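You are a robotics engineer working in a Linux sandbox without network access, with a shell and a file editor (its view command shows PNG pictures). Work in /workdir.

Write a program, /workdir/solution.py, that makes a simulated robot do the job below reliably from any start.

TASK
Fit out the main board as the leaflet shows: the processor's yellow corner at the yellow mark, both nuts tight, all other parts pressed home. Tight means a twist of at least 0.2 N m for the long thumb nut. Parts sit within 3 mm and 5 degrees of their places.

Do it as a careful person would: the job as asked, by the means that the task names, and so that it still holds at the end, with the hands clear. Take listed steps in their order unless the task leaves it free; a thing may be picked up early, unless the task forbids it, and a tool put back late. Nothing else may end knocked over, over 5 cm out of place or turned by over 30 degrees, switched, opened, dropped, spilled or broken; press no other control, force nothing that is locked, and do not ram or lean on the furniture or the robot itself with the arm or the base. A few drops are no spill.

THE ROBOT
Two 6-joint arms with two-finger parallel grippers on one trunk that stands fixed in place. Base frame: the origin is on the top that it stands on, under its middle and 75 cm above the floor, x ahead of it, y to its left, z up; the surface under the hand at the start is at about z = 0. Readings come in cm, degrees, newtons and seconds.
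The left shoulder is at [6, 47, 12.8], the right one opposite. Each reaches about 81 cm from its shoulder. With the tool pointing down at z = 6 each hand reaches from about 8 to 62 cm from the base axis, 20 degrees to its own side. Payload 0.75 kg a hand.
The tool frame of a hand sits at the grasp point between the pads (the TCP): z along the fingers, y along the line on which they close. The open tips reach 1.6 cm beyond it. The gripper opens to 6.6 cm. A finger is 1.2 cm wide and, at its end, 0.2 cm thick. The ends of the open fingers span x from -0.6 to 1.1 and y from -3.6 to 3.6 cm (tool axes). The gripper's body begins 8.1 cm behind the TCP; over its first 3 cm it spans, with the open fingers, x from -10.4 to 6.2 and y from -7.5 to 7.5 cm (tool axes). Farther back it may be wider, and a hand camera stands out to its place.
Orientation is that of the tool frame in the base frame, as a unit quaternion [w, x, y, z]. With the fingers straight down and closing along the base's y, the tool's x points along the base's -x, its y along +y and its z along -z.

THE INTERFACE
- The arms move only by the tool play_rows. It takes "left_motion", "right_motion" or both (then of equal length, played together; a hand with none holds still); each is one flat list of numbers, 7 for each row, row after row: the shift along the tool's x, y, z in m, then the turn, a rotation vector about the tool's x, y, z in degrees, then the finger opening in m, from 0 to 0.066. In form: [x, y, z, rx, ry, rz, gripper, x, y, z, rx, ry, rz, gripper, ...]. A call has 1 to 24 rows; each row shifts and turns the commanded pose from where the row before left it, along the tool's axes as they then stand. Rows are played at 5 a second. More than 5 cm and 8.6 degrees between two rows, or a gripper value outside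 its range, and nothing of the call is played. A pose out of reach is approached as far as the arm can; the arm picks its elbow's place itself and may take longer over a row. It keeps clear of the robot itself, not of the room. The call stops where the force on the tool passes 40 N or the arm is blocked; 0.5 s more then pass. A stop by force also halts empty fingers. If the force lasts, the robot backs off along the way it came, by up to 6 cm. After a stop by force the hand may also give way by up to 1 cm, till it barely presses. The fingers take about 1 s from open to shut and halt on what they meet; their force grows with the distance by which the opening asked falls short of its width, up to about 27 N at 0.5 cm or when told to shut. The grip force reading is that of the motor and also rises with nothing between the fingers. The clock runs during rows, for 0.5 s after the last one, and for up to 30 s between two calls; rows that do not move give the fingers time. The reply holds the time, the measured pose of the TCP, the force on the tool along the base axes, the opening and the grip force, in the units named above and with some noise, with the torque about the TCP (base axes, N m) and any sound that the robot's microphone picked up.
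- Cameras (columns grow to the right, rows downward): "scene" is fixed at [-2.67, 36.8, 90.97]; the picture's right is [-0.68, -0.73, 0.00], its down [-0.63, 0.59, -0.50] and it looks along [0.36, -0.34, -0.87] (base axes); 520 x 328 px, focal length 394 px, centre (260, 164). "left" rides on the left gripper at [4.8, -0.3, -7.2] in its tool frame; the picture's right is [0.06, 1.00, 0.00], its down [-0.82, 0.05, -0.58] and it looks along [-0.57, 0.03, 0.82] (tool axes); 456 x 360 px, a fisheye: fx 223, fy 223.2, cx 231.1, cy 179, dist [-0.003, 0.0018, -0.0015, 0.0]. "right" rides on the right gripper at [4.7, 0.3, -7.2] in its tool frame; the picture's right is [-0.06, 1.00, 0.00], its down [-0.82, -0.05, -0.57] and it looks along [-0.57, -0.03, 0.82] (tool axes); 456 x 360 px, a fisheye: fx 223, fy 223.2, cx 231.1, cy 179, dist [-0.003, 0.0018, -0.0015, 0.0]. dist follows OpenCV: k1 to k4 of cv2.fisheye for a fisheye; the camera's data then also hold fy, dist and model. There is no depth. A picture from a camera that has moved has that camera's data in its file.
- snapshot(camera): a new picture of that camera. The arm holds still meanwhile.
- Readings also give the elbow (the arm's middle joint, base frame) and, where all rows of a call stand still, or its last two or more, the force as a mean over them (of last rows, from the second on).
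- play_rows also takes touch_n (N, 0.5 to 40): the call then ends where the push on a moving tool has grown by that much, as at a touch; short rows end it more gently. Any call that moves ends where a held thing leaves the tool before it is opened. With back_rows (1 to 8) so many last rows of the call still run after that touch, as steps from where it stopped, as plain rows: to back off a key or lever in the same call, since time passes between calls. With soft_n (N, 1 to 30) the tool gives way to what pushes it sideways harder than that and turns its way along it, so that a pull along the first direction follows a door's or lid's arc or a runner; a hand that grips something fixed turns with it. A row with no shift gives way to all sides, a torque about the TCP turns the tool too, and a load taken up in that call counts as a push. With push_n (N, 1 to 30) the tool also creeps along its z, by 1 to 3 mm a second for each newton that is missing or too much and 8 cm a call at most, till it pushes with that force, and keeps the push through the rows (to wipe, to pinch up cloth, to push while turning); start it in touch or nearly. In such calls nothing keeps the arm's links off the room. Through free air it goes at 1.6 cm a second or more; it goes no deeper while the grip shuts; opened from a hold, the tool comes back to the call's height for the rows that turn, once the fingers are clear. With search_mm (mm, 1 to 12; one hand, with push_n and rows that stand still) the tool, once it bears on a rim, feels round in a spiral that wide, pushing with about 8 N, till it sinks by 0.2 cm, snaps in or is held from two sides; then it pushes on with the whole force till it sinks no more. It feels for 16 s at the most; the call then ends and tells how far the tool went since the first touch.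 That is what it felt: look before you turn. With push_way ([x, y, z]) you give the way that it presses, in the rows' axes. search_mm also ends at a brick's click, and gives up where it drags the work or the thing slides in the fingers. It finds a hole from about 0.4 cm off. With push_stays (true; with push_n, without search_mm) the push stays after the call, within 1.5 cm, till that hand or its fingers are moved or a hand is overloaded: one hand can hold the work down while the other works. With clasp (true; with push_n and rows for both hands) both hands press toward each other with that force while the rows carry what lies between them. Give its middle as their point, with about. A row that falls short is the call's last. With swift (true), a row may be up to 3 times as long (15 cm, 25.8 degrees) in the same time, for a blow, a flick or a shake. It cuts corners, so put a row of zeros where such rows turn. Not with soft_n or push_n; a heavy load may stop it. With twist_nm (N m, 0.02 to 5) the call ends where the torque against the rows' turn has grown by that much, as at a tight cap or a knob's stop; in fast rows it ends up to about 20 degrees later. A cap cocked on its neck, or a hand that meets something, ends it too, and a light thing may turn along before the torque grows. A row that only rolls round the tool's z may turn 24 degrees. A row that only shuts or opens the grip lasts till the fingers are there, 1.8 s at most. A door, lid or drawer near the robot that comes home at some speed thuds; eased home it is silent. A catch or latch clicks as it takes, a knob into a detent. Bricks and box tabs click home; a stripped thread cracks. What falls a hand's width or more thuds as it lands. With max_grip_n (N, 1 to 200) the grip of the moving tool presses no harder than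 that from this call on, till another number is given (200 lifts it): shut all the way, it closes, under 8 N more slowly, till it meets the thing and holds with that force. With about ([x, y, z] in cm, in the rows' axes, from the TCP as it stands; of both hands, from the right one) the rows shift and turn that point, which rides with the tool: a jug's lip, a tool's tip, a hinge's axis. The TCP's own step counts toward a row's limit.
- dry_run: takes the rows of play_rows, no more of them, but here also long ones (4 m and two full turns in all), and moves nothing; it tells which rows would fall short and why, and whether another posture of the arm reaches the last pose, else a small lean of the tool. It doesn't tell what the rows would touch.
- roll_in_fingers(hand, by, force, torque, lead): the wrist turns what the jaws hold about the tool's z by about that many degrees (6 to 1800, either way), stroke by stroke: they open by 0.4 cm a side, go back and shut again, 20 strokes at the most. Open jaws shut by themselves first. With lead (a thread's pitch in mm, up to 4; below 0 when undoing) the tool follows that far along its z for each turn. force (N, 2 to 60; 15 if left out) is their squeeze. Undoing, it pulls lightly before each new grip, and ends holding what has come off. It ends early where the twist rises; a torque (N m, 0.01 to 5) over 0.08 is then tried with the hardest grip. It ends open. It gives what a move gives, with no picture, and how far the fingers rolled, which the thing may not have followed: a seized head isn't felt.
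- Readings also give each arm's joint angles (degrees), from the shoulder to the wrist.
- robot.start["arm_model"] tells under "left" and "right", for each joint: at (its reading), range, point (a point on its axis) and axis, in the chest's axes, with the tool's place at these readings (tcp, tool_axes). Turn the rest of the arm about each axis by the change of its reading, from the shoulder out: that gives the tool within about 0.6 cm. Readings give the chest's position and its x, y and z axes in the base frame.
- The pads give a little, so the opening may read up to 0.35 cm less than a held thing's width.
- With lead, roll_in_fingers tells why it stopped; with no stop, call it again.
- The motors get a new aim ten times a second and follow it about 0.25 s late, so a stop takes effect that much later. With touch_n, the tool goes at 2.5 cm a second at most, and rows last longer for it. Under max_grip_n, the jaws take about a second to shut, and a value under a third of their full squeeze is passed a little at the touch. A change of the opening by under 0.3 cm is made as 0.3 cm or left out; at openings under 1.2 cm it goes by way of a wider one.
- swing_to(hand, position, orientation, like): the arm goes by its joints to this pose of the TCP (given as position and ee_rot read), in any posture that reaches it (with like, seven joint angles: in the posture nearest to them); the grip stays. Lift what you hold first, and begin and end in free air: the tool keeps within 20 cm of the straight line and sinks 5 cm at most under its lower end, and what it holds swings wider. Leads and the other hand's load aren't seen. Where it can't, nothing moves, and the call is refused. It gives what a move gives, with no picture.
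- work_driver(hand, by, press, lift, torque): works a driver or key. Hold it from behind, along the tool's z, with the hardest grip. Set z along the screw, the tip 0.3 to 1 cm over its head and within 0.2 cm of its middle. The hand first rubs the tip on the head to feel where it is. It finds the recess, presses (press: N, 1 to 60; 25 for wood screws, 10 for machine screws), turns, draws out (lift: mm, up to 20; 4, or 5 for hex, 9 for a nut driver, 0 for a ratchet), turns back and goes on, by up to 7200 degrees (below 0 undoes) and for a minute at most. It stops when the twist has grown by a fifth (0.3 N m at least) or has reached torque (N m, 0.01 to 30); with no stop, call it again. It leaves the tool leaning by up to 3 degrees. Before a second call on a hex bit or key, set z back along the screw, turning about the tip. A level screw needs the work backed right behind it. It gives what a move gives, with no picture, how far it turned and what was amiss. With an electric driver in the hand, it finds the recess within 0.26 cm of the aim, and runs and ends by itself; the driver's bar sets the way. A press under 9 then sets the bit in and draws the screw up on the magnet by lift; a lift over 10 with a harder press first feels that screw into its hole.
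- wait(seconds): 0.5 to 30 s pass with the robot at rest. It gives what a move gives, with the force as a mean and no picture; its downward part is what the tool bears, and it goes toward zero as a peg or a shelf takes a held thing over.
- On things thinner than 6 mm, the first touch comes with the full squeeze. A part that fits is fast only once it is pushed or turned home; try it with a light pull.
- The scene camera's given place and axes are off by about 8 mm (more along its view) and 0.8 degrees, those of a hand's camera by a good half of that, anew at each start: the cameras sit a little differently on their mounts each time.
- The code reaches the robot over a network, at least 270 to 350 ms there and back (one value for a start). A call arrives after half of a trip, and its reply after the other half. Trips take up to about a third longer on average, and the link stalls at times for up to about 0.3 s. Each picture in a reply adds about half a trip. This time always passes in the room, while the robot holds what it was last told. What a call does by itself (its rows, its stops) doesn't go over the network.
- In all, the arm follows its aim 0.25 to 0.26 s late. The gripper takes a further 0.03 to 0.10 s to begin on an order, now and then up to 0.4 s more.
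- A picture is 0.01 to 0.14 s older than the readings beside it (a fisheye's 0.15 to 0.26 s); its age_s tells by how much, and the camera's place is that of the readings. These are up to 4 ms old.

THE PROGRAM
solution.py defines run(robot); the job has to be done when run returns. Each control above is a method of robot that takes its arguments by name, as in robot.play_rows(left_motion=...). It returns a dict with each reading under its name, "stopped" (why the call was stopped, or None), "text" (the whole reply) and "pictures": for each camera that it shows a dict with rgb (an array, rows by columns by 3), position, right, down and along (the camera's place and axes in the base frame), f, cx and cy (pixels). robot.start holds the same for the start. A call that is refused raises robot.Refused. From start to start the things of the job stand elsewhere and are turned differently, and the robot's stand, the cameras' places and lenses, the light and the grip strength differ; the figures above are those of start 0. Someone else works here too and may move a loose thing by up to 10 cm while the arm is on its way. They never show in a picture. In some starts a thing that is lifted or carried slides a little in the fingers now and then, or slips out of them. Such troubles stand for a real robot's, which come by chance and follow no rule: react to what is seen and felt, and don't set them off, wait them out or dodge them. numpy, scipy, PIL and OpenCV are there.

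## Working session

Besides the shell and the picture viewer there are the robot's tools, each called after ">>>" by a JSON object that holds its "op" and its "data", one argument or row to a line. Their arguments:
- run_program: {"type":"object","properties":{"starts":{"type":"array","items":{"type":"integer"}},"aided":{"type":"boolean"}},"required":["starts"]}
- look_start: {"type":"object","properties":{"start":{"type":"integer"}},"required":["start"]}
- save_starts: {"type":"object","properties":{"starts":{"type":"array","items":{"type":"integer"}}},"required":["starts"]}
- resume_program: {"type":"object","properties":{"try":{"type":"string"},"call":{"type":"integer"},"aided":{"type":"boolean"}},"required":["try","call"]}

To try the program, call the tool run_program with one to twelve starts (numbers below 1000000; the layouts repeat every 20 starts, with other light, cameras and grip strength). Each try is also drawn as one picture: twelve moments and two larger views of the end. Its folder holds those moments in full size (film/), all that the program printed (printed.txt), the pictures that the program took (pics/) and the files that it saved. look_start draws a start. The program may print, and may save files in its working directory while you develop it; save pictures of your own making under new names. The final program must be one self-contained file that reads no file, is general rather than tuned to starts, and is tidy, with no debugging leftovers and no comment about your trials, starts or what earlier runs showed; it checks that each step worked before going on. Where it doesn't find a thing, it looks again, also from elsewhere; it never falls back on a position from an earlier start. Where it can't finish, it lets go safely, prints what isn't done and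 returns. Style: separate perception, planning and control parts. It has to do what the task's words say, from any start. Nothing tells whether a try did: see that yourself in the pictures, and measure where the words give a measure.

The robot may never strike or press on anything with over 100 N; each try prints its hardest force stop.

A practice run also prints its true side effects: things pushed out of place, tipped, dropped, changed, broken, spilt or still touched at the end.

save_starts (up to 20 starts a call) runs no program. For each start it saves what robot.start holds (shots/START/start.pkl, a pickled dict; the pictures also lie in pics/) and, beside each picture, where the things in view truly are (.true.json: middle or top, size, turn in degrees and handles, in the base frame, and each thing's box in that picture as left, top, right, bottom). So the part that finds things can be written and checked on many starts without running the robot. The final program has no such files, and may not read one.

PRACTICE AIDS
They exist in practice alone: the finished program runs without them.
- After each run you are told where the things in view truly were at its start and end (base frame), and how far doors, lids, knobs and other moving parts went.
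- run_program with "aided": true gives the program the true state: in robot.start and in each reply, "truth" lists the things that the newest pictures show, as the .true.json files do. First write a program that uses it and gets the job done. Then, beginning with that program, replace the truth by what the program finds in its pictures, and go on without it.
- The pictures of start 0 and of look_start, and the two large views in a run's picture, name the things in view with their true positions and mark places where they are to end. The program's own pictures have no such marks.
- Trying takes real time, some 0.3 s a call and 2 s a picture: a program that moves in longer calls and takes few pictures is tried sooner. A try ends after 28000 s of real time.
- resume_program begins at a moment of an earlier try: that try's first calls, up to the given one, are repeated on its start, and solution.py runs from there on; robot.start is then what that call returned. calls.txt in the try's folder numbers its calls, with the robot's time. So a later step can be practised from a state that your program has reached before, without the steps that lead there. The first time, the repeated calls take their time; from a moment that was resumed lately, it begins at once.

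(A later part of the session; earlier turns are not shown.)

```bash
cd /workdir; cat src/r_skills.py; cat src/p_arm.py
```

```text
# ======================================================================================
# Control: handling the parts
# ======================================================================================

HOVER = 3.0


class Hands(Body):
    """Takes parts up, sets them down and hands them over."""

    def close_on(self, side, part, grasp):
        arm, tool, opening = self.arms[side], self.tool(side), self.arms[side].opening
        arm.grip(0.0)
        if not -0.45 < arm.width - grasp.widths[0] < 0.25:
            if arm.width < 0.2:
                part.ghosts.append(part.middle())
            arm.grip(opening)
            raise Trouble("the fingers did not meet the part as they should")
        return Hold(side, part, grasp, tool)

    def still_holds(self):
        hold = self.hold
        return self.arms[hold.side].width > max(hold.grasp.widths[0] - 0.6, 0.25)

    def see_held(self, watched=False):
        """Looks at the held part, with the other hand's camera too if that watches it; tells whether its pose is clear."""
        hold, side = self.hold, self.hold.side
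        if not self.still_holds():
            raise Trouble("the part has left the fingers")
        views, bodies = [self.look(side)], self.scene.surroundings(hold.part)
        if watched:
            views.append(self.look(other(side)))
            bodies += [self.hand(hand) for hand in SIDES]
            align_to_fingers(views[1], self.tool(side), self.arms[side].width, bodies + [(hold.part.kind.solid, hold.part.pose)])
        clear = hold.update(views, bodies, self.tool(side))
        hold.doubtful = not clear or (hold.doubtful and not watched)
        return clear

    def inspect(self):
        """Shows the held part to the other hand's camera. If its pose stays in doubt, it had better be set down."""
        hold, watcher = self.hold, other(self.hold.side)
        self.park(watcher)
        self.arms[watcher].opening = WIDEST
        postures = showing(self.eyes, self.room(), hold, {side: arm.q for side, arm in self.arms.items()}, self.rng)
        for side in (hold.side, watcher) if postures else ():
            self.swing(side, postures[side])
        hold.misses += not (postures and self.see_held(True))
        hold.doubtful, hold.alarms = False, hold.alarms + 1

    def see_resting(self, side, part):
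        """Checks with a new picture that a part is where it is thought to be."""
        if not confirm(self.scene, part, self.look(side)):
            part.lose()
            raise Trouble("the part is not where it should be")

    def pick(self, part, move):
        side, grasp = move.side, move.grasp
        part.pose = move.site
        target = part.pose @ grasp.poses[0]
        self.arms[side].opening = Room(self.scene, part).opening_for(target, grasp, 1.8)
        self.travel(side, self.eyes.posture(side, shift(HOVER * Z) @ target))
        self.see_resting(side, part)
        if has_strayed(part.pose @ grasp.poses[0], target):
            return
        part.doubt()
        self.approach(side, part.pose @ grasp.poses[0], (1.3, 0.45, 0, 0))
        self.hold, part.fast = self.close_on(side, part, grasp), False
        self.lift(side)
        self.see_held()

    def lift(self, side):
        """Raises the part just gripped; one that does not come freely is left where it is."""
        start = self.tool(side)
        try:
            self.rise(side, HOVER)
        except Trouble:
            self.glide(side, start)
            self.release()
            raise

    def shove(self, part, move):
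        side, arm = move.side, self.arms[move.side]
        arm.opening, start = 0.0, part.pose @ move.grasp.poses[0]
        self.travel(side, self.eyes.posture(side, shift(HOVER * Z) @ start))
        self.approach(side, start, (1.2, 0.2))
        part.pose = move.site
        part.doubt()
        shares = np.linspace(-0.25, 1, 11)
        path = self.eyes.posture(side, np.array([blend(start, move.site @ move.grasp.poses[0], max(s, 0)) for s in shares]))
        if not arm.follow(path + np.outer(np.interp(shares, (-0.25, 0), (0, 4)), arm.give(1)), 0.3, free=False):
            raise Trouble("the hand was stopped")
        self.rise(side, HOVER)

    def release(self):
        hold, tool = self.hold, self.tool(self.hold.side)
        opening = self.room().opening_for(shift(0.2 * Z) @ tool, hold.grasp, LEEWAY)
        self.hold, hold.part.pose = None, hold.carried(tool)
        hold.part.doubt()
        self.arms[hold.side].grip(opening)

    def hover_over(self, site, height):
        """Carries the held part over a site; tells whether it still sits in the fingers as was reckoned."""
        hold, target = self.hold, self.hold.tool_for(site)
        self.travel(hold.side, self.eyes.posture(hold.side, shift(height * Z) @ target))
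        return self.see_held() and not has_strayed(hold.tool_for(site), target)

    def lowest_lift(self, site):
        """How near to a site the fingers let the held part be lowered."""
        lifts = np.arange(0, 1.0, 0.05)
        tools = np.array([shift(lift * Z) @ self.hold.tool_for(site) for lift in lifts[:-1]])
        return lifts[np.argmax(np.r_[self.room().hand_gap(tools, self.hold.grasp.widths[0], -1), 0] >= 0)]

    def set_down(self, site):
        side = self.hold.side
        self.approach(side, self.hold.tool_for(site), self.lowest_lift(site) + np.array([0.8, 0.25, -0.1]))
        self.release()
        self.rise(side, HOVER)

    def stage(self, site):
        """Sets the held part down where it can be taken up in a better way."""
        hold = self.hold
        if self.hover_over(site, 2.2):
            self.set_down(site)
            self.see_resting(hold.side, hold.part)

    def let_go(self):
        """Lays the held part on open ground, whichever way up it comes to lie."""
        hold, site = self.hold, laying_site(self.eyes, self.room(), self.hold)
        self.travel(hold.side, self.eyes.posture(hold.side, shift(HOVER * Z) @ hold.tool_for(site)))
        self.set_down(site)
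        hold.part.lose()

    def hand_over(self, move):
        hold, taker, grasp = self.hold, move.side, move.grasp
        part, giver = hold.part, hold.side
        self.travel(giver, self.eyes.posture(giver, hold.tool_for(move.site)))
        self.see_held()
        target = part.pose @ grasp.poses[0]
        back = -target[:3, 2]
        self.arms[taker].opening = min(grasp.widths[0] + 1.2, WIDEST)
        self.swing(taker, self.eyes.posture(taker, shift(7 * back) @ target))
        self.approach(taker, target, (3.5,), back)
        view = self.look(taker)
        fit = fit_pose([view], part.kind.solid, part.pose, self.scene.surroundings(part) + [self.hand(giver)], spread(0.15, 1.5))
        part.pose = fit.pose if fit.match > 0.45 else part.pose
        self.approach(taker, part.pose @ grasp.poses[0], (1.5, 0.5, 0), back)
        try:
            self.hold = self.close_on(taker, part, grasp)
            self.arms[giver].grip(hold.grasp.openings()[0])
        finally:
            empty = other(self.hold.side)
            self.glide(empty, self.tool(empty) @ shift(-6 * Z))
        self.see_held(True)

    def recover(self):
        """Brings the hands into free air and settles what they hold."""
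        hold = self.hold
        if hold and not self.still_holds():
            hold.part.pose = hold.carried(self.tool(hold.side))
            hold.part.lose()
            self.hold = None
        for side, arm in self.arms.items():
            if not self.holds(side) and arm.opening < arm.width - 0.3:
                arm.grip(min(arm.width + LEEWAY, WIDEST))
            if self.room().hand_gap(self.tool(side)[None], arm.width, 2)[0] < 1 or self.holds(side):
                self.rise(side, 2.0)
        if self.hold:
            self.see_held()
# ======================================================================================
# Control: one arm
# ======================================================================================


class Arm:
    """Drives one arm through postures, allowing for the joints' sag and for the slack that their friction leaves."""

    LEVER = np.array([50, 50, 35, 20, 20, 5])
    STIFFNESS = np.array([300, 300, 260, 100, 90, 10])
    SAG = np.radians([0, 0.158, 0.135, 0.7, 0.5, 0])

    def __init__(self, robot, side, chain):
        self.robot, self.side, self.chain = robot, side, chain
        self.snapped, self.hindrance = False, ""
        self.read(robot.start)
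        self.aim, self.bias, self.extra, self.way = self.q.copy(), np.zeros(6), np.zeros(6), np.zeros(6)
        self.opening = WIDEST

    def read(self, reply):
        self.reply = reply
        self.q = self.chain.inverse(read_pose(reply, self.side))
        self.width = reply[self.side + "_width"]
        for sound in re.findall("snap|pop", reply["text"].partition("heard")[2]):
            self.snapped = sound == "snap"

    def slack(self, q):
        return np.radians([0.1, 0.13 + 0.1 * self.chain.load(q)[1], 0.38, 0.12, 0.14, 0.15])

    def neutral(self, q):
        """The aim that holds a posture with no joint about to slip."""
        return q + self.bias - self.SAG * self.chain.load(q)

    def rows(self, aims, still):
        """One row for each aim, or several where it is too far for one."""
        rows = []
        for start, end in zip([self.aim, *aims], aims):
            leap = inv(self.chain.forward(start)) @ self.chain.forward(end)
            poses = self.chain.forward(np.linspace(start, end, 2 + int(max(np.linalg.norm(leap[:3, 3]) / 4.6, angle(leap) / 8.3))))
            steps = [inv(A) @ B for A, B in zip(poses, poses[1:])]
            rows += [np.round([*step[:3, 3] / 100, *np.degrees(rotvec(step)), self.opening / 100], 8) for step in steps]
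        return rows + [[0, 0, 0, 0, 0, 0, self.opening / 100]] * still

    def play(self, aims, still=1, **options):
        """Goes through aims and stands still for some rows; tells whether all of them ran."""
        aims = np.clip(np.reshape(aims, (-1, 6)), self.chain.low + 0.005, self.chain.high - 0.005)
        rows = self.rows(aims, still)
        for first in range(0, len(rows), 24):
            motion = [float(value) for row in rows[first:first + 24] for value in row]
            self.read(self.robot.play_rows(**{self.side + "_motion": motion}, **options))
            if self.reply["stopped"] or "out of reach" in self.reply["text"]:
                self.hindrance = self.reply["text"]
                self.relax()
                return False
        self.aim = aims[-1] if len(aims) else self.aim
        return True

    def follow(self, path, pace=3.5, free=True):
        """Moves through the postures of a path, at no more than pace cm a row; in free air it learns from how far it fell short."""
        start, slack = self.q.copy(), self.slack(path[-1])
        joint, way, leads = start, np.zeros(6), []
        postures = between_postures([start] + list(path), 0.004)
        for q in postures:
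            moved = np.abs(q - joint) * self.LEVER > 0.03
            way, joint = np.where(moved, np.sign(q - joint), way), np.where(moved, q, joint)
            self.extra = self.extra * ((way == self.way) | (way == 0))
            leads.append(np.where(way * (q - joint) > 0, 0, joint - q) + way * (slack + self.extra))
        aims, last, chosen = between_postures([self.aim, *(self.neutral(postures) + leads)], 0.006), self.chain.forward(self.aim), []
        for k, M in enumerate(self.chain.forward(aims)[:-1]):
            if np.linalg.norm(M[:3, 3] - last[:3, 3]) > pace or angle(inv(last) @ M) > min(6.5, 3 * pace + 1):
                chosen, last = chosen + [k], M
        if not self.play(aims[chosen + [-1]]):
            return False
        short, far = np.clip(path[-1] - self.q, -0.02, 0.02) * (way != 0) * free, np.abs(path[-1] - start) > 0.03
        self.bias += 0.3 * short * far
        self.extra = np.clip(self.extra + np.where(far, 0.4, 0.6) * way * short, -0.6 * slack, 0.012)
        self.way = np.where(way != 0, way, self.way)
        return True

    def relax(self):
        """Commands the present pose outright: the arm stops bearing on anything, and its aim is known again."""
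        self.aim = self.neutral(self.q)
        M = self.chain.forward(self.aim)
        x, y, z, w = Rotation.from_matrix(M[:3, :3]).as_quat().tolist()
        with contextlib.suppress(self.robot.Refused):
            self.read(self.robot.swing_to(hand=self.side, position=M[:3, 3].tolist(), orientation=[w, x, y, z],
                                          like=self.reply[self.side + "_joint angles"]))

    def grip(self, opening):
        self.opening = opening
        self.play([], 2)

    def give(self, force):
        """How far the joints' aims must lead for the fingertips to push straight down with a force."""
        heights = (self.chain.forward(self.q + 1e-4 * np.eye(7, 6)) @ [*TIP, 1])[:, 2]
        return force * (heights[6] - heights[:6]) / 1e-2 / self.STIFFNESS

    def bear(self, goal, force):
        """Heads for a posture, pushes straight down there and eases off again."""
        lead, rest = self.give(force), self.neutral(goal)
        loaded = rest + lead + 0.5 * np.sign(lead) * self.slack(goal)
        self.play([*np.linspace(self.aim, rest, 3)[1:], *np.linspace(rest, loaded, 5)[1:], loaded, loaded, loaded, rest])

    def twist(self, postures, torque):
        """Gives the fingers time, then goes through postures; tells whether the twist rose to the torque on the way."""
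        aims = self.neutral(postures)
        return not self.play([aims[0]] * 3 + list(aims[1:]), twist_nm=torque) and "torque grew" in self.hindrance

    def unwind(self, postures, torque):
        """Goes through postures with the fingers open, and learns from how far the arm has drifted meanwhile."""
        self.twist(postures, torque)
        if abs(self.q[5] - postures[-1, 5]) < 0.05 and abs(postures[0, 5] - postures[-1, 5]) > 2:
            self.bias[:5] += 0.6 * np.clip(postures[-1] - self.q, -0.02, 0.02)[:5]

    def torque(self):
        """The twist that the hand puts on what it holds, about the tool's z."""
        return -self.chain.forward(self.q)[:3, 2] @ self.reply[self.side + "_ft_torque"]
```

```bash
cd /workdir; cat src/q_worker.py; cat src/k_grasps.py
```

```text
# ======================================================================================
# Control: looking and moving
# ======================================================================================

SURVEY = {"left": [(0, 4), (0, 2), (13, 4), (13, 18), (12, 31), (-2, 32), (-2, 19), (-18, 31), (-19, 17), (-19, 3)],
          "right": [(0, -5), (0, -4), (13, -12), (12, -29), (1, -32), (0, -19), (-13, -25), (-19, -7)]}


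class Body:
    """Both arms with their cameras. One arm works at a time, while the other waits at its own side."""

    def __init__(self, robot):
        start = robot.start
        chains = {side: Chain(start["arm_model"][side], np.array(start["chest position"])) for side in SIDES}
        self.robot, self.eyes, self.scene = robot, Eyes(start, chains), Scene()
        self.arms = {side: Arm(robot, side, chains[side]) for side in SIDES}
        self.rests = {side: chains[side].inverse(pose(turn(Z, -s * 30) @ DOWN, (30, s * 33, 24))) for side, s in zip(SIDES, (1, -1))}
        self.rng = np.random.default_rng(0)
        self.hold = None

    def tool(self, side):
        return self.eyes.tool(side, self.arms[side].q)

    def picture(self, side):
        return self.robot.snapshot(camera=side)["pictures"][side]

    def look(self, side):
        if self.hold:
            self.hold.part.pose = self.hold.carried(self.tool(self.hold.side))
        picture, width = self.picture(side), self.arms[side].width
        moved = self.eyes.board_shift(side, picture, width, self.scene.bodies() + [self.hand(other(side))])
        if moved is not None:
            self.scene.slide(inv(moved))
            self.eyes.calibration.slide(inv(moved))
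        return self.eyes.develop(side, picture, width, self.scene.kit, self.scene.bodies() + [self.hand(other(side))])

    def hand(self, side):
        return Solid(HAND_BODY + finger_pieces(self.arms[side].width), 100), self.tool(side)

    def holds(self, side):
        return self.hold is not None and self.hold.side == side

    def room(self):
        return Room(self.scene, self.hold and self.hold.part)

    def get_clear(self, side):
        """Raises an empty hand till nothing stands between its fingers or in their way as they open."""
        arm, room, heights = self.arms[side], self.room(), np.arange(0, 9.0, 1.5)
        tools = np.array([shift(height * Z) @ self.tool(side) for height in heights])
        gaps = np.min([room.hand_gap(tools, opening, 0) for opening in np.linspace(0, max(arm.width, arm.opening), 6)], axis=0)
        if gaps[0] < 0:
            wanted, arm.opening = arm.opening, min(arm.width, WIDEST)
            self.rise(side, heights[np.argmax(np.r_[gaps[:-1] > 0.5, True])])
            arm.opening = wanted

    def swing(self, side, goal):
        arm, load = self.arms[side], None
        if not np.isfinite(goal).all():
            raise Trouble("the place is out of reach")
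        if self.holds(side):
            load = self.hold.carried(np.eye(4))
            load = apply(load, looks_of(self.hold.part.kind).outline + self.hold.part.kind.middle())
        else:
            self.get_clear(side)
        if not arm.follow(route(self.eyes, self.room(), side, arm.q, goal, max(arm.opening, arm.width), load)):
            raise Trouble("the arm was stopped on its way")

    def park(self, side):
        if np.abs(self.arms[side].q - self.rests[side]).max() > 0.1:
            self.swing(side, self.rests[side])

    def travel(self, side, goal):
        """Takes one arm to a posture, after the other has made way."""
        self.park(other(side))
        self.swing(side, goal)

    def glide(self, side, M, pace=1.5):
        """Moves the tool straight to a pose."""
        now = self.tool(side)
        count = 1 + int(max(np.linalg.norm(M[:3, 3] - now[:3, 3]) / 0.7, angle(inv(now) @ M) / 4))
        path = self.eyes.posture(side, np.array([blend(now, M, s) for s in np.linspace(0, 1, count + 1)[1:]]))
        if not np.isfinite(path).all():
            raise Trouble("the place is out of reach")
        if not self.arms[side].follow(path, pace):
            raise Trouble("the hand was stopped")
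        if np.linalg.norm(self.tool(side)[:3, 3] - M[:3, 3]) > 1.5:
            self.arms[side].relax()
            raise Trouble("the hand was held up")

    def trim(self, side, grip, goal, joints=(3, 4)):
        """Takes up the last error of a frame, in which the tool has the pose grip, with the wrist and perhaps the elbow.

        The wrist alone corrects only sideways; the shoulder's friction makes it too coarse for such steps."""
        arm, joints = self.arms[side], list(joints)
        weights = np.array([1, 1, 2 in joints, 2, 2, 2])
        errors = weights * [difference(goal, M @ inv(grip)) for M in self.eyes.tool(side, arm.q + 1e-3 * np.eye(7, 6)[joints + [6]])]
        step = np.linalg.lstsq((errors[-1] - errors[:-1]).T / 1e-3, errors[-1], rcond=None)[0]
        if not arm.follow([arm.q + step @ np.eye(6)[joints]], 0.3):
            raise Trouble("the hand was stopped")

    def steer(self, side, postures, point, places):
        """The postures with the wrist turned so that a point of the tool is over the given places."""
        def ground(q):
            return (self.eyes.tool(side, q) @ [*point, 1])[..., :2]

        slopes = (ground(postures[0] + 1e-3 * np.eye(6)[3:5]) - ground(postures[0])) / 1e-3
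        return postures + (places - ground(postures)) @ np.linalg.solve(slopes, np.eye(6)[3:5])

    def approach(self, side, M, stops, way=Z):
        """Moves in on a pose by steps that end so far before it, each taking up the error that the last one left."""
        for k, distance in enumerate(stops):
            left = (self.tool(side)[:3, 3] - M[:3, 3]) @ way
            if left > distance + 0.08:
                self.glide(side, shift(distance * way) @ M, 1.0 if k == 0 else 0.4)

    def rise(self, side, height):
        """Lifts the tool straight up, as far as the arm reaches."""
        M, chain = self.tool(side), self.arms[side].chain
        while height > 1 and chain.margin(self.eyes.posture(side, shift(height * Z) @ M)) < -0.5:
            height -= 0.5
        self.glide(side, shift(height * Z) @ M, 0.8)

    def find_kit(self):
        for side in SIDES:
            self.eyes.see_fingers(side, self.robot.start["pictures"][side], self.arms[side].width)
            self.arms[side].relax()
        self.arms["right"].follow([self.rests["right"]])
        arm = self.arms["left"]
        for x, y in ((34, 8), (30, 18), (30, -2), (38, 0), (26, 8)):
            arm.follow([arm.chain.inverse(pose(turn(Y, 15) @ DOWN, (x, y, 19)))])
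            picture = self.picture("left")
            if self.eyes.find_stand("left", picture, arm.width):
                self.eyes.develop("left", picture, arm.width, KIT, [])
                return
        raise Trouble("the board is not to be seen")

    def survey(self):
        """Views of the whole work place. Each picture is developed anew once all of them have taught the calibration."""
        room, taken = self.room(), []
        for side in SIDES:
            ways = []
            for x, y in SURVEY[side]:
                target, arm = np.array([x, y, 2.0]), self.arms[side]
                goal = viewpoint(self.eyes, room, side, arm.q, target, 21, ways[-2:], self.rng, 1.6, 9)
                if goal is not None:
                    self.travel(side, goal)
                    picture = self.picture(side)
                    view = self.eyes.develop(side, picture, arm.width, self.scene.kit, self.scene.bodies(), wary=True)
                    ways.append(unit(view.pose[:3, 3] - target))
                    taken.append((side, picture, arm.width, self.scene.kit, self.scene.bodies(), not view.located))
        return [self.eyes.develop(*shot, wary=True) for shot in taken]

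    def close_views(self, place, count, distance):
        """Views of a place from different sides, taken by the nearer hand as far as it can."""
        views, room = [], self.room()
        sides = SIDES if apply(inv(self.eyes.calibration.base()), place)[1] > 0 else SIDES[::-1]
        for _ in range(count):
            ways = [unit(view.pose[:3, 3] - place) for view in views]
            for side in sides:
                goal = viewpoint(self.eyes, room, side, self.arms[side].q, place, distance, ways, self.rng)
                if goal is not None:
                    self.arms[side].opening = WIDEST
                    self.travel(side, goal)
                    views.append(self.look(side))
                    break
        return views

    def review(self, views):
        """Finds anew all loose parts that are missing or in doubt."""
        parts = [part for part in self.scene.parts if part.step is None and not part.sure]
        for part in parts:
            if part.pose is not None:
                part.lose()
        find_several(self.scene, parts, views, self.rng)

    def locate(self, part):
        """Makes sure of where a part is: looks closely at the place where it may be, and failing that everywhere."""
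        views, looked, shunned, surveyed = [], [], [], False
        for least in (0.9, 0.75, 0.68, 0.66, 0.64, 0.62, 0.6, 0.6, 0.6):
            enough = part.place is None or sum(np.linalg.norm(part.place - place) < 4 for place in looked) > 1
            if part.sure or (part.pose is not None and enough):
                return
            if not enough:
                looked.append(part.place)
                views += self.close_views(part.place, 2, 19 if part.pose is None else 13)
            elif not surveyed:
                views, surveyed = views + self.survey(), True
                self.review(views)
                continue
            elif part.place is not None:
                shunned.append(part.place)
            if part.pose is not None:
                part.lose()
            find_parts(self.scene, [part], views, self.rng, least, shunned)
        if part.pose is None:
            find_parts(self.scene, [part], views, self.rng, 0.5)
        if part.pose is None:
            raise Trouble("the part is not to be found")
# ======================================================================================
# Planning: ways to hold a part
# ======================================================================================

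LEEWAY, SCANT = 0.8, 0.45
NUT_GRIP = 2.75
NEAR_TIPS = HAND_GRADES <= 3
PAD = np.array([(x, 0, TIP[2] - back) for x in np.linspace(-0.05, 0.75, 5) for back in np.arange(0.05, 1.5, 0.15)])


@dataclass
class Grasps:
    """Poses of the tool in a part's frame, with the widths between the fingers and what each grasp costs."""
    poses: np.ndarray
    widths: np.ndarray
    costs: np.ndarray

    def __len__(self):
        return len(self.widths)

    def __getitem__(self, index):
        return Grasps(self.poses[index], self.widths[index], self.costs[index])

    def openings(self, leeway=LEEWAY):
        return np.minimum(self.widths + leeway, WIDEST)

    def turned(self, symmetries):
        """These grasps for each of the part's symmetries, one after the other."""
        count = len(symmetries)
        return Grasps((symmetries[:, None] @ self.poses).reshape(-1, 4, 4), np.tile(self.widths, count), np.tile(self.costs, count))


def clearances(solid, points):
    flat = points.reshape(-1, 3)
    return np.concatenate([solid.clearance(flat[k:k + 20000]) for k in range(0, len(flat), 20000)]).reshape(points.shape[:-1])


def pad_contact(solid, poses, widths, pad=PAD, dent=0.1):
    """The share of the worse pad that lies on the part."""
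    pads = pad + np.multiply.outer(np.outer(widths / 2 - dent, [-1, 1]), Y)[:, :, None]
    points = np.einsum("nij,nspj->nspi", poses[:, :3, :3], pads) + poses[:, None, None, :3, 3]
    return (clearances(solid, points) < 0.03).mean(2).min(1)


@functools.cache
def grasps_of(kind):
    """The ways to hold a kind of part. A round one is held firmly only where it is met well inside the pads."""
    rows = []
    for (middle, axis, width), sign, degrees, bite in itertools.product(kind.grips, (-1, 1), range(0, 360, 15), (-0.3, 0, 0.25, 0.55, 0.9)):
        along = turn(axis, degrees) @ (Y if abs(axis[2]) > 0.9 else -Z)
        R = np.c_[np.cross(sign * axis, along), sign * axis, along]
        rows.append((pose(R, middle + bite * along - R @ TIP), width))
    poses, widths = (np.array(column) for column in zip(*rows))
    contact = pad_contact(kind.solid, poses, widths)
    firm = pad_contact(kind.solid, poses, widths, PAD[PAD[:, 2] < TIP[2] - 0.15], 0.01) if kind.rolls() else contact
    free = (clearances(kind.solid, skin(poses, widths + 0.2)) - 0.6 * (HAND_GRADES == 5)).min(1) > 0.07
    return Grasps(poses, widths, 0.25 / (firm + 0.1))[free & (contact > 0.07)]


def touches(points, yaws, leans, width):
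    """Ways to set the fingertips down on one of some points, with the hand turned and leaning by some angles."""
    poses = []
    for point, yaw, lean in itertools.product(points, yaws, leans):
        R = turn(Z, yaw) @ DOWN @ turn(Y, lean)
        poses.append(pose(R, point - R @ (TIP - 0.5 * np.sign(R[2, 0].round(3)) * X)))
    return Grasps(np.array(poses), np.full(len(poses), width), 20 * (1 + np.array(poses)[:, 2, 2]))


def slips_off(kind, grasps, ways):
    """Whether the opened fingers come off the part without touching it, along the given ways in its frame."""
    points = skin(grasps.poses, grasps.openings())[:, NEAR_TIPS]
    ways = np.broadcast_to(ways, (len(grasps), 3))[:, None]
    return np.min([clearances(kind.solid, points + d * ways).min(1) for d in (0.25, 0.5, 0.8, 1.2, 1.8, 2.6)], axis=0) > 0.12


def hand_balls(grasps):
    """Middles of balls that cover the hand, in the part's frame, and their radii."""
    rows = []
    for back in (0.35, 1.1, 2.0, 3.1, 4.5, 6.2, 8.2):
        x0, x1, y0, y1 = (np.interp(back, TIP[2] - FINGER[:, 0], FINGER[:, k]) for k in range(1, 5))
        rows += [((x0 + x1) / 2, s * (y0 + y1) / 2, TIP[2] - back, s, 0.55 * (x1 - x0)) for s in (-1, 1)]
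    rows += [(0, y, -9, 0, 3.4) for y in (-5.5, 0, 5.5)] + [(0, 0, z, 0, 4.5) for z in (-14, -20)]
    rows = np.array(rows + [(5.3, 0, -8.5, 0, 2), (-9, 0, -12, 0, 3.6), (-5.5, 0, -12.5, 0, 3)], np.float32)
    local = rows[:, :3] + np.outer(grasps.widths / 2 + 0.4, rows[:, 3])[..., None] * Y
    return (local @ np.swapaxes(grasps.poses[:, :3, :3], 1, 2) + grasps.poses[:, None, :3, 3]).astype(np.float32), rows[:, 4]


def hands_gap(first, second):
    """How far apart two hands stay, for pairs of grasps on one part."""
    (a, radii), (b, _) = hand_balls(first), hand_balls(second)
    squares = (a ** 2).sum(2)[:, :, None] + (b ** 2).sum(2)[:, None] - 2 * a @ np.swapaxes(b, 1, 2)
    return (np.sqrt(np.maximum(squares, 0)) - 1.1 * (radii[:, None] + radii)).min((1, 2))


def showing(eyes, room, hold, starts, rng):
    """Postures, by side, in which one hand shows what it holds to the other hand's camera, or None.

    A slip shows best from the side, and the turn of the beeper's foot from obliquely below."""
    count, kind, side, base = 1200, hold.part.kind, hold.side, eyes.calibration.base()
    place, mount, tools, postures = apply(base, (28, 0, 20)), eyes.calibration.mount(other(side)), {}, {}
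    points = {side: apply(hold.carried(np.eye(4)), kind.middle()), other(side): apply(mount, unit([0, -0.25, 1]) * (12 + looks_of(kind).radius))}
    for hand, lean in zip(SIDES, (-1, 1)):
        M = np.tile(np.eye(4), (count, 1, 1))
        leans = Rotation.from_rotvec(rng.normal((lean, -0.2, 0), 0.25, (count, 3))).as_matrix()
        M[:, :3, :3] = base[:3, :3] @ leans @ about(2, rng.uniform(-np.pi, np.pi, count)) @ DOWN
        M[:, :3, 3] = place - M[:, :3, :3] @ points[hand]
        q = eyes.posture(hand, M)
        usable = (eyes.calibration.chains[hand].margin(q) > 8) & (room.hand_gap(M, WIDEST, 2) > 1)
        tools[hand], postures[hand] = M[usable], q[usable]
    ways = np.einsum("ikl,jk->ijl", tools[side][:, :3, :3], unit((tools[other(side)] @ mount)[:, :3, 3] - place))
    score = 0.8 * np.abs(ways[..., 1]) + 0.6 * ways[..., 2] - 2 * (kind is BEEPER) * np.abs(ways @ hold.grasp.poses[0][2, :3] + 0.6)
    efforts = {hand: 0.04 * np.abs(postures[hand] - starts[hand]).max(1) for hand in SIDES}
    order = np.argsort(efforts[side][:, None] + efforts[other(side)] - score, axis=None)
    for i, j in np.transpose(np.unravel_index(order[:6000:20], score.shape)):
        path = eyes.tool(other(side), between_postures([starts[other(side)], postures[other(side)][j]], 0.1))
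        if hands_gap(Grasps(tools[side][[i]], hold.grasp.widths, None), Grasps(path, np.full(len(path), WIDEST), None)).min() > 1.2:
            return {side: postures[side][i], other(side): postures[other(side)][j]}
    return None
```

```bash
cd /workdir; cat src/b_models.py; cat src/h_tracking.py
```

```text
# ======================================================================================
# Models. The world frame is the board's: its origin lies on the table under the board's
# middle, x runs toward the leaflet, y toward the card slots, z up.
# ======================================================================================

MAT_TOP, BOARD_TOP = 0.8, 3.0

TABLE, MAT, LAMINATE = (122, 160, 195), (200, 194, 175), (68, 84, 98)
SLATE, STEEL, IVORY, GOLD = (140, 154, 167), (205, 209, 211), (222, 220, 210), (205, 172, 80)
GREY, BLACK, WHITE, SILVER = (105, 110, 114), (66, 68, 69), (240, 240, 238), (180, 185, 187)
YELLOW, BRASS, BRONZE, BORE, ORANGE = (248, 215, 72), (205, 168, 75), (185, 148, 66), (110, 85, 35), (245, 145, 65)
RED, GREEN, TEAL, BLUE, PURPLE = (208, 80, 75), (75, 158, 95), (64, 183, 179), (92, 136, 215), (150, 103, 205)


def board_pieces():
    z = BOARD_TOP
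    pieces = [box(0, 0, 19.0, 24.4, z - 0.16, z, LAMINATE), box(0, 0, 20.4, 25.8, MAT_TOP, 2.0, (160, 163, 160))]
    for y in (10.48, 7.27, 4.06):
        pieces += frame(6.65, y, 2.2, 1.2, 0.25, z, z + 0.76, SLATE)
    for y in (-0.77, -4.48, -8.19):
        pieces += frame(8.14, y, 1.03, 1.8, 0.25, z, z + 0.76, STEEL)
    pieces += frame(0.44, 4.04, 2.0, 2.0, 0.24, z, z + 0.76, SLATE) + frame(-5.98, 4.74, 1.4, 1.4, 0.24, z, z + 0.76, SLATE)
    for y in (10.47, 7.46):
        pieces += frame(-3.48, y, 5.7, 0.82, 0.3, z, z + 0.7, IVORY)
    for x in (-4.68, -7.48):
        pieces += frame(x, -4.49, 0.8, 13.6, 0.26, z, z + 0.7, SLATE)
    pieces += [box(2.25, -4.49, 4.82, 4.82, z, z + 0.38, (75, 75, 78)), box(2.25, -4.49, 3.22, 3.22, z, z + 0.39, GOLD)]
    for a, b in itertools.product((-1, 1), repeat=2):
        pieces += [box(2.25 + 2.24 * a, -4.49 + 1.8 * b, 0.36, 1.23, z + 0.38, z + 0.68, STEEL),
                   box(2.25 + 1.8 * a, -4.49 + 2.24 * b, 1.23, 0.36, z + 0.38, z + 0.68, STEEL)]
    for y in (0.51, -9.49):
        pieces += [disc(2.25, y, 1.2, z, z + 0.9, (190, 192, 196)), disc(2.25, y, 0.57, z, z + 2.4, (200, 200, 205))]
    pieces += [box(2.44, 9.26, 1.16, 3.26, z, z + 0.01, WHITE),
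               prism([(-0.98, -1.06), (-0.98, -2.43), (0.39, -1.06)], z, z + 0.01, YELLOW)]
    for y in -1.2 - 1.1 * np.arange(7):
        pieces += [disc(-2.36, y, 0.66, z, z + 0.76, (50, 55, 70), 10), disc(-2.36, y, 0.66, z + 0.76, z + 0.78, (200, 205, 230), 10)]
    return pieces


def mat_pieces():
    z = MAT_TOP
    pieces = [box(-1.5, 0, 32, 74, 0, z, MAT), box(-15.95, 0, 1.85, 15, z, z + 0.01, (228, 218, 107))]
    holders = [(-11, y, 1.55, 2.3) for y in (20, 26, 32)] + [(-4, y, 2.7, 1.7) for y in (20, 26, 32)]
    for x, y, length, width in holders + [(3.5, 20, 1.9, 1.9), (9.5, 20, 2.5, 2.5)]:
        pieces += frame(x, y, length, width, 0.49, z, z + 0.86, GREY)
    for y in (28, 33.5):
        pieces += frame(7, y, 7.5, 1.3, 0.51, z, z + 0.7, GREY)
        pieces += [box(7 + 3.4 * a, y + 0.3 * b, 0.78, 0.38, z, z + 2.05, GREY) for a in (-1, 1) for b in (-1, 1)]
    for x in (-9.5, -14.1):
        pieces += frame(x, -25, 1.2, 13.9, 0.45, z, z + 0.7, BLACK)
        pieces += [box(x + 0.58 * a, -25 + 6.13 * b, 0.4, 0.8, z, z + 2.17, BLACK) for a in (-1, 1) for b in (-1, 1)]
    pieces += [box(-3.9, -19.5, 2.4, 2.4, z, z + 0.8, GREY)]
    return pieces + [disc(2.5, y, 0.5, z, z + 1.15, GREY) for y in (-17.5, -22.7)]


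def kit_with(mat):
    """The whole kit, with its mat at a pose."""
    return Solid(BOARD.pieces + [Piece(*np.split(apply(mat, piece.corners), 2), piece.colour) for piece in mat_pieces()], 0.3)


BOARD = Solid(board_pieces(), 0.3)
KIT = kit_with(np.eye(4))
STANDS = Solid([disc(0, 0, 10.4, 0, 5, BLACK), disc(0, 0, 9, 0, 11, BLACK), disc(0, 0, 6, 0, 60, BLACK)]
               + [disc(6, y, 20, 0, 16, BLACK) for y in (-47, 47)], 100)
GROUND = [(Solid([box(0, 0, 200, 300, -1, 0, TABLE)], 1000), np.eye(4))]

# The hand, in the tool's frame. A finger's sections are z, then x from and to, then y from and to, counted from the opening.
TIP = np.array([0.35, 0, 1.58])
CAMERA_PLACE = np.array([4.8, 0, -7.2])
WIDEST = 6.6
FINGER = np.array([(1.58, -0.16, 0.86, 0.02, 0.2), (-3.0, -1.9, 1.72, 0.39, 2.07), (-4.2, -2.5, 2.6, 0.48, 2.5),
                   (-5.4, -2.9, 2.8, 0.56, 2.7), (-7.7, -2.3, 2.2, 0.6, 2.7)])
HAND_BODY = [box(0, 0, 5.2, 14.8, -10.0, -7.7, BLACK), box(-0.9, -0.2, 5.4, 4.4, -13.5, -10.0, BLACK),
             disc(0, 0, 7.6, -22.0, -13.5, BLACK, 8),
             Piece(*[[(5.7, y, -7.4), (6.5, y, -8.8), (5.2, y, -9.7), (4.3, y, -8.3)] for y in (-1.0, 1.0)], BLACK),
             Piece(*[[(-10.6, y, -9.6), (-11.8, y, -12.0), (-7.6, y, -14.0), (-3.6, y, -13.6), (-3.6, y, -11.6)]
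                     for y in (-2.3, 2.3)], BLACK)]


def finger_pieces(opening, sections=FINGER):
    rings = [[[(x, s * (opening / 2 + y), z) for x, y in ((x0, y0), (x1, y0), (x1, y1), (x0, y1))]
              for z, x0, x1, y0, y1 in sections] for s in (-1, 1)]
    return [Piece(a, b, (45, 45, 47)) for finger in rings for a, b in zip(finger, finger[1:])]


@dataclass(eq=False)
class Kind:
    """A kind of part. Its origin is the middle of its underside, and seated its axes are the kit's.

    grips: where fingers can pinch it, as middle, closing axis and width. turns: how many ways round it fits.
    entry: how far above its seat it first meets its socket. tell: the colour that gives it away.
    forces: the pushes to try till it snaps home. packed: the places in the kit that are made for it."""
    solid: Solid
    tell: tuple
    grips: list
    turns: int
    entry: float
    forces: tuple = (11, 17, 23)
    packed: list = field(default_factory=list)

    def symmetries(self):
        return np.array([pose(turn(Z, 360 * k / self.turns)) for k in range(self.turns)])

    def middle(self):
        return (self.solid.low + self.solid.high) / 2

    def askew(self, A, B):
        """The angle between two of its poses, whichever way round it is counted."""
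        return min(angle(inv(A) @ B @ S) for S in self.symmetries())

    def snaps(self):
        return len(self.forces) > 1

    def rolls(self):
        return self.solid.pieces[0].round

    def rests(self):
        """The poses in which it stands firmly on level ground at z = 0, with its middle over the origin."""
        rests = []
        for *down, offset in ConvexHull(self.solid.corners).equations:
            R = between(down, -Z) if down[2] < 0.999 else turn(X, 180)
            if all(M[2, :3] @ S[:3, :3] @ R[2] < 0.995 for M in rests for S in self.symmetries()) and self.firmness(R) > 0.11:
                rests.append(pose(R, [*(-R @ self.middle())[:2], -offset]))
        return rests

    def firmness(self, R):
        """The slope at which it tips over when it stands turned by R."""
        volumes = [ConvexHull(piece.corners).volume for piece in self.solid.pieces]
        corners = (self.solid.corners - np.average(self.solid.centres, 0, volumes)) @ R.T
        base = cv2.convexHull(corners[corners[:, 2] < corners[:, 2].min() + 0.02, :2].astype(np.float32))
        return cv2.pointPolygonTest(base, (0, 0), True) / -corners[:, 2].min()


def module(colour):
    pieces = [box(0, 0, 2.18, 1.32, 0.7, 2.3, colour), box(0, 0, 1.6, 0.58, 0, 0.7, BLACK)]
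    return Kind(Solid(pieces), colour, [((0, 0, 1.55), X, 2.18), ((0, 0, 1.55), Y, 1.32), ((0, 0, 1.15), Z, 2.3)], 2, 0.7)


def plug(colour):
    pieces = [box(0, 0, 1.13, 1.7, 0.68, 3.05, colour), box(0, 0, 0.46, 1.22, 0, 0.68, SILVER)]
    return Kind(Solid(pieces), colour, [((0, 0, 2.0), X, 1.13), ((0, 0, 2.0), Y, 1.7), ((0, 0, 1.52), Z, 3.05)], 2, 0.7)


def card(colour):
    pieces = [box(0, 0, 7.6, 0.15, 0.59, 4.6, colour), box(0, 0, 7.6, 0.78, 4.6, 5.4, colour), box(0, 0, 5.0, 0.15, 0, 0.59, GOLD),
              box(2.9, -0.66, 1.8, 1.18, 2.65, 4.37, SILVER), box(-1.2, -0.12, 1.6, 0.1, 1.77, 3.37, BLACK),
              box(-0.94, 0.12, 1.0, 0.1, 1.7, 2.7, BLACK)]
    grips = [((x, 0, 4.9), Y, 0.78) for x in (-2.8, -1.4, 0, 2.8)] + [((x, 0, 2.7), Z, 5.4) for x in (-1.8, 0, 1.8)]
    grips += [((x, 0, 3.0), Z, 4.81) for x in (-3.25, 3.25)] + [((2.9, -0.65, 3.5), X, 1.8)]
    return Kind(Solid(pieces, 0.2), colour, grips, 1, 0.6, (12, 18, 24), [(7, y, 1.0) for y in (28, 33.5)])


def processor():
    corner = prism([(-1.56, 1.56), (-1.56, 0.21), (-0.21, 1.56)], 0.17, 0.51, YELLOW)
    pieces = [box(0, 0, 3.8, 3.8, 0, 0.17, GREEN), box(0, 0, 3.14, 3.14, 0.17, 0.5, SILVER), corner]
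    return Kind(Solid(pieces), GREEN, [((0, 0, 0.1), axis, 3.8) for axis in (X, Y)], 1, 0.3, (), [(-3.9, -19.5, 1.6)])


def beeper():
    pieces = [disc(0, 0, 1.38, 0.68, 2.08, BLACK, 24), box(0, 0, 0.8, 0.8, 0, 0.68, BLACK), disc(0, 0, 0.24, 2.0, 2.085, SLATE, 10)]
    return Kind(Solid(pieces, 0.1), BLACK, [((0, 0, 1.45), turn(Z, a) @ X, 1.38) for a in range(0, 90, 15)], 4, 0.7)


def cooler():
    pieces = [box(0, 0, 2.4, 2.4, 0.7, 1.0, BRONZE), box(0, 0, 1.4, 1.4, 0, 0.7, BLACK), box(0, 0, 2.3, 2.3, 1.0, 2.02, BORE)]
    pieces += [box(x, y, 0.26, 0.26, 1.0, 2.08, BRONZE) for x, y in itertools.product(np.linspace(-1.07, 1.07, 6), repeat=2)]
    return Kind(Solid(pieces), BRONZE, [((0, 0, 1.4), X, 2.4), ((0, 0, 1.04), Z, 2.08)], 4, 0.7)


def heat_sink():
    pieces = frame(0, 0, 6.03, 6.03, 0.28, 2.65, 2.97, STEEL) + [box(0, 0, 5.9, 5.7, 0.4, 2.65, GREY), box(0, 0, 1.8, 12, 0, 0.4, STEEL)]
    pieces += [box(0, 0, 6.03, 6.03, 0, 0.4, STEEL)] + [box(0, y, 6.03, 0.16, 0.4, 2.65, STEEL) for y in (-2.935, 2.935)]
    pieces += [disc(0, y, 0.7, 0, 0.41, GREY, 10) for y in (-5, 5)]
    return Kind(Solid(pieces, 0.25), SILVER, [((0, 0, 1.8), axis, 6.03) for axis in (X, Y)], 2, 1.5, (5,))


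def nut():
    pieces = [disc(0, 0, 2.4, 2.6, 3.7, BRASS, 24), disc(0, 0, 1.37, 0, 2.6, BRASS, 24), disc(0, 0, 0.6, -0.001, 3.701, (60, 45, 20), 10)]
    return Kind(Solid(pieces), BRASS, [((0, 0, 3.15), X, 2.4), ((0, 0, 1.5), X, 1.37)], 24, 1.0, (), [(2.5, y, 0.8) for y in (-17.5, -22.7)])


def fan():
    pieces = [box(0, 0, 5.4, 5.4, 0, 1.48, BLACK), disc(0, 0, 1.6, 0.1, 1.49, WHITE)]
    return Kind(Solid(pieces, 0.2), BLACK, [((0, 0, 0.85), X, 5.4)], 4, 0.4)


def memory():
    pieces = [box(0, 0, 0.72, 13.25, 0.65, 3.3, BLUE), box(0, 0, 0.15, 13.0, 0, 0.65, GOLD), box(0, -4.21, 0.74, 3.04, 1.8, 3.31, WHITE)]
    grips = [((0, y, 2.5), X, 0.72) for y in (-3, 0, 3)] + [((0, y, 1.65), Z, 3.3) for y in (-3, 0, 3)]
    return Kind(Solid(pieces, 0.3), BLUE, grips, 1, 0.65, (14, 21, 28), [(x, -25, 1.0) for x in (-9.5, -14.1)])


PROCESSOR, BEEPER, SINK, NUT, MEMORY, YELLOW_PLUG = processor(), beeper(), heat_sink(), nut(), memory(), plug(YELLOW)

# The leaflet's steps in their order: name, kind and seat.
STEPS = [
    ("processor", PROCESSOR, (2.25, -4.49, 3.39)),
    ("beeper", BEEPER, (-5.98, 4.74, 3.06)),
    ("chipset cooler", cooler(), (0.44, 4.04, 3.06)),
    ("teal module", module(TEAL), (6.65, 4.06, 3.06)),
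    ("purple module", module(PURPLE), (6.65, 7.27, 3.06)),
    ("orange module", module(ORANGE), (6.65, 10.48, 3.06)),
    ("white plug", plug(WHITE), (8.14, -8.19, 3.06)),
    ("first yellow plug", YELLOW_PLUG, (8.14, -4.48, 3.06)),
    ("second yellow plug", YELLOW_PLUG, (8.14, -0.77, 3.06)),
    ("heat sink", SINK, (2.25, -4.49, 3.9)),
    ("first nut", NUT, (2.25, 0.51, 4.4)),
    ("second nut", NUT, (2.25, -9.49, 4.4)),
    ("fan", fan(), (2.25, -4.49, 6.5)),
    ("first memory module", MEMORY, (-4.68, -4.49, 3.06)),
    ("second memory module", MEMORY, (-7.48, -4.49, 3.06)),
    ("red card", card(RED), (-3.48, 7.46, 3.15)),
    ("green card", card(GREEN), (-3.48, 10.47, 3.15)),
]
# ======================================================================================
# Perception: keeping track of a part, on the table and in the hand
# ======================================================================================


ROLLS = np.arange(0, 90, 3)


def roll_misfits(view, M, bodies):
    """How badly the picture matches the beeper's square foot, for each of some turns about its round body's axis.

    Only pixels count that change with the turn; what lies behind them is guessed from the pixels around."""
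    count, eye, foot = 64, view.pose[:3, 3], apply(M, 0.4 * Z)
    points = square(foot, facing(unit(foot - eye)), 1.3, count)
    pixels, rays = view.project(points), unit(points - eye).reshape(-1, 3)
    hits = [cast([(BEEPER.solid, M @ pose(turn(Z, roll)))], eye, rays) for roll in ROLLS]
    looks = np.reshape([np.c_[hit.body == 0, hit.normal] for hit in hits], (-1, count, count, 4))
    changing, covered = (cv2.dilate(mask.astype(np.uint8), np.ones((5, 5))) > 0
                         for mask in (np.ptp(looks, axis=0).max(2) > 0.3, looks[..., 0].max(0)))
    seen, free, misfits = view.sample(pixels), view.shows(pixels) & changing, np.zeros(len(ROLLS))
    around = cv2.GaussianBlur(np.dstack([seen, np.full((count, count), 200.0)]) * (~covered[..., None] + 1e-4), (0, 0), 3)
    behind = np.dstack([around / around[..., 3:], shaded(cast(bodies, eye, rays))[:, 0].reshape(count, count) / 200])
    for k, look in enumerate(looks if free.sum() > 150 else []):
        layers = np.dstack([look, (1 - look[..., :1]) * behind])
        layers = cv2.GaussianBlur(layers, (0, 0), np.linalg.norm(foot - eye) / view.lens.f[0] / 0.04)
        layers = np.dstack([layers, *np.gradient(layers[..., 0]), cv2.Laplacian(layers[..., 0].copy(), -1)])[free]
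        misfits[k] = np.log(np.mean((seen[free] - layers @ np.linalg.lstsq(layers, seen[free], rcond=1e-5)[0]) ** 2) + 4)
    return misfits - misfits.min()


def confirm(scene, part, view):
    """Refines a resting part's pose with one more view; tells whether the view shows it where it was."""
    kind, bodies = part.kind, scene.surroundings(part)
    fit = fit_pose([view], kind.solid, part.pose, bodies, spread(0.1, 2.5), (6, 4, 3, 2))
    if min(fit.match - 0.05, likeness(kind, fit.pose, [view], bodies)) < 0.35 - 0.15 * part.alarms:
        part.alarms += 1
        return False
    views = [view] + best_views(part.views, part.middle(), 3)
    found = Judge(kind, views, bodies, scene.supports(part)).best([fit.pose], 0.1)
    part.pose, part.views, part.sure = found.pose, views, found.clear()
    square_up(scene, part)
    return True


def square_up(scene, part):
    """Settles how a resting beeper is turned about its axis."""
    if part.kind is BEEPER and part.views:
        misfits = sum(roll_misfits(view, part.pose, scene.surroundings(part)) for view in part.views)
        part.pose = part.pose @ pose(turn(Z, (ROLLS[misfits.argmin()] + 45) % 90 - 45))


def has_strayed(tool, planned, cm=0.35, degrees=8):
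    return np.linalg.norm(apply(tool, TIP) - apply(planned, TIP)) > cm or angle(inv(tool) @ planned) > degrees


def align_to_fingers(view, tool, width, bodies):
    """Shifts a view of the other hand so that its fingers show where they are known to be."""
    fit = fit_pose([view], Solid(finger_pieces(width, FINGER[:2])), tool, bodies, spread(0.15, 0.3), (6, 4, 3, 2, 2))
    if fit.match > 0.5:
        view.pose = tool @ inv(fit.pose) @ view.pose
    return fit  # dev


class Hold:
    """A part in a hand, and how well its pose between the fingers is known.

    doubtful: it should be shown to the other hand's camera. alarms: how often that has been done."""

    PADS = TIP - 0.5 * Z
    FRESH = np.linalg.inv(spread([0.07, 0.03, 0.07], [1.0, 2.5, 1.0]))
    SLIPPED = np.linalg.inv(spread([0.35, 0.04, 0.35], [1.5, 12, 1.5]))
    SLIDES = [(0, 0), (0, 0.5), (0.45, 0.2), (-0.45, 0.2), (0, -0.45), (0.45, -0.4), (-0.45, -0.4), (0, -0.9)]

    def __init__(self, side, part, planned, tool):
        """The pads square the part up as they close; what else the tool is off by stays."""
        off = difference(inv(part.pose @ planned.poses[0] @ shift(self.PADS)) @ tool @ shift(self.PADS), np.eye(4))
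        kept = shift(self.PADS) @ nudge(np.eye(4), off * [1, 0, 1, 0, 1, 0]) @ shift(-self.PADS)
        self.side, self.part, self.misses = side, part, 0
        self.doubtful, self.alarms = part.kind is BEEPER, 0
        self.grasp = Grasps(planned.poses @ kept, planned.widths, planned.costs)
        self.covariance, self.misfits = self.FRESH, 0.15 * (1 - np.cos(np.radians(4 * ROLLS)))

    def weigh_rolls(self, misfits):
        """Adds to what speaks against each turn of a beeper about its axis, and takes the best turn as the true one."""
        self.misfits = self.misfits + misfits * (misfits.max() > 0.25)
        best = self.misfits.argmin()
        self.misfits = np.roll(self.misfits, -best)
        self.grasp.poses = pose(turn(Z, 45 - (ROLLS[best] + 45) % 90)) @ self.grasp.poses

    def miss(self):
        """Notes that the part did not go into its socket."""
        self.misses, self.part.misses, self.doubtful = self.misses + 1, self.part.misses + 1, True

    def carried(self, tool):
        return tool @ inv(self.grasp.poses[0])

    def tool_for(self, site):
        return site @ self.grasp.poses[0]

    def update(self, views, bodies, tool):
        """Takes in a view from the holding hand, and perhaps one from the other; tells whether they leave no doubt.

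        One view alone is not trusted with a big slip, nor with the beeper, which is as black as the fingers."""
        kind, M, alone = self.part.kind, self.carried(tool), len(views) == 1
        if alone and kind is BEEPER:
            return True
        R, lever = tool[:3, :3], M[:3, 3] - apply(tool, self.PADS)
        spin = np.block([[R, -np.cross(lever, R.T).T], [np.zeros((3, 3)), R]])

        def best_fit(slips, covariance, reaches):
            information = np.linalg.inv(spin @ covariance @ spin.T)
            starts = [tool @ shift(self.PADS) @ pose(turn(Y, a), (x, 0, z)) @ shift(-self.PADS) @ inv(tool) @ M for (x, z), a in slips]
            fits = sorted((fit_pose(views, kind.solid, start, bodies, information, reaches) for start in starts), key=lambda fit: -fit.match)
            return max(((fit.match + likeness(kind, fit.pose, views, bodies), fit) for fit in fits[:5]), key=lambda pair: pair[0])

        prior, patience = self.covariance + 0.3 * self.FRESH, 0.25 * self.alarms * alone
        merit, fit = best_fit([((0, 0), 0)], prior, (5, 4, 3, 2, 2))
        self.merits = [merit]  # dev
        if merit < 1.45:
            angles = (-17, 0, 17) if alone or merit > 1.1 else range(-80, 81, 20)
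            slipped = best_fit(itertools.product(self.SLIDES, angles), self.SLIPPED, (8, 6, 4, 3, 2, 2, 2))
            self.merits += [slipped[0]]  # dev
            self.slip = np.linalg.solve(spin, difference(slipped[1].pose, M))  # dev
            if slipped[0] > merit + 0.1 + patience:
                if alone and has_strayed(tool, M @ inv(slipped[1].pose) @ tool, 0.22, 6):
                    return False
                (merit, fit), prior = slipped, self.SLIPPED
        if merit < 0.7 - patience:
            return False
        sight = np.r_[unit(self.PADS - CAMERA_PLACE), 0, 0, 0]
        unmodelled = np.linalg.inv(spread(0.015 * len(views), 0.8)) + np.outer(sight, sight) * (0.1 if alone else 0.04) ** 2
        H = spin.T @ fit.information @ spin
        H, change = np.linalg.solve(np.eye(6) + H @ unmodelled, H), np.linalg.solve(spin, difference(fit.pose, M))
        self.covariance = np.linalg.inv(np.linalg.inv(prior) + H)
        self.change = self.covariance @ H @ change  # dev
        self.grasp.poses = (inv(nudge(M, spin @ self.covariance @ H @ change)) @ tool)[None]
        if kind is BEEPER:
            self.weigh_rolls(sum(roll_misfits(view, self.carried(tool), bodies) for view in views))
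        self.part.pose = self.carried(tool)
        return True
```

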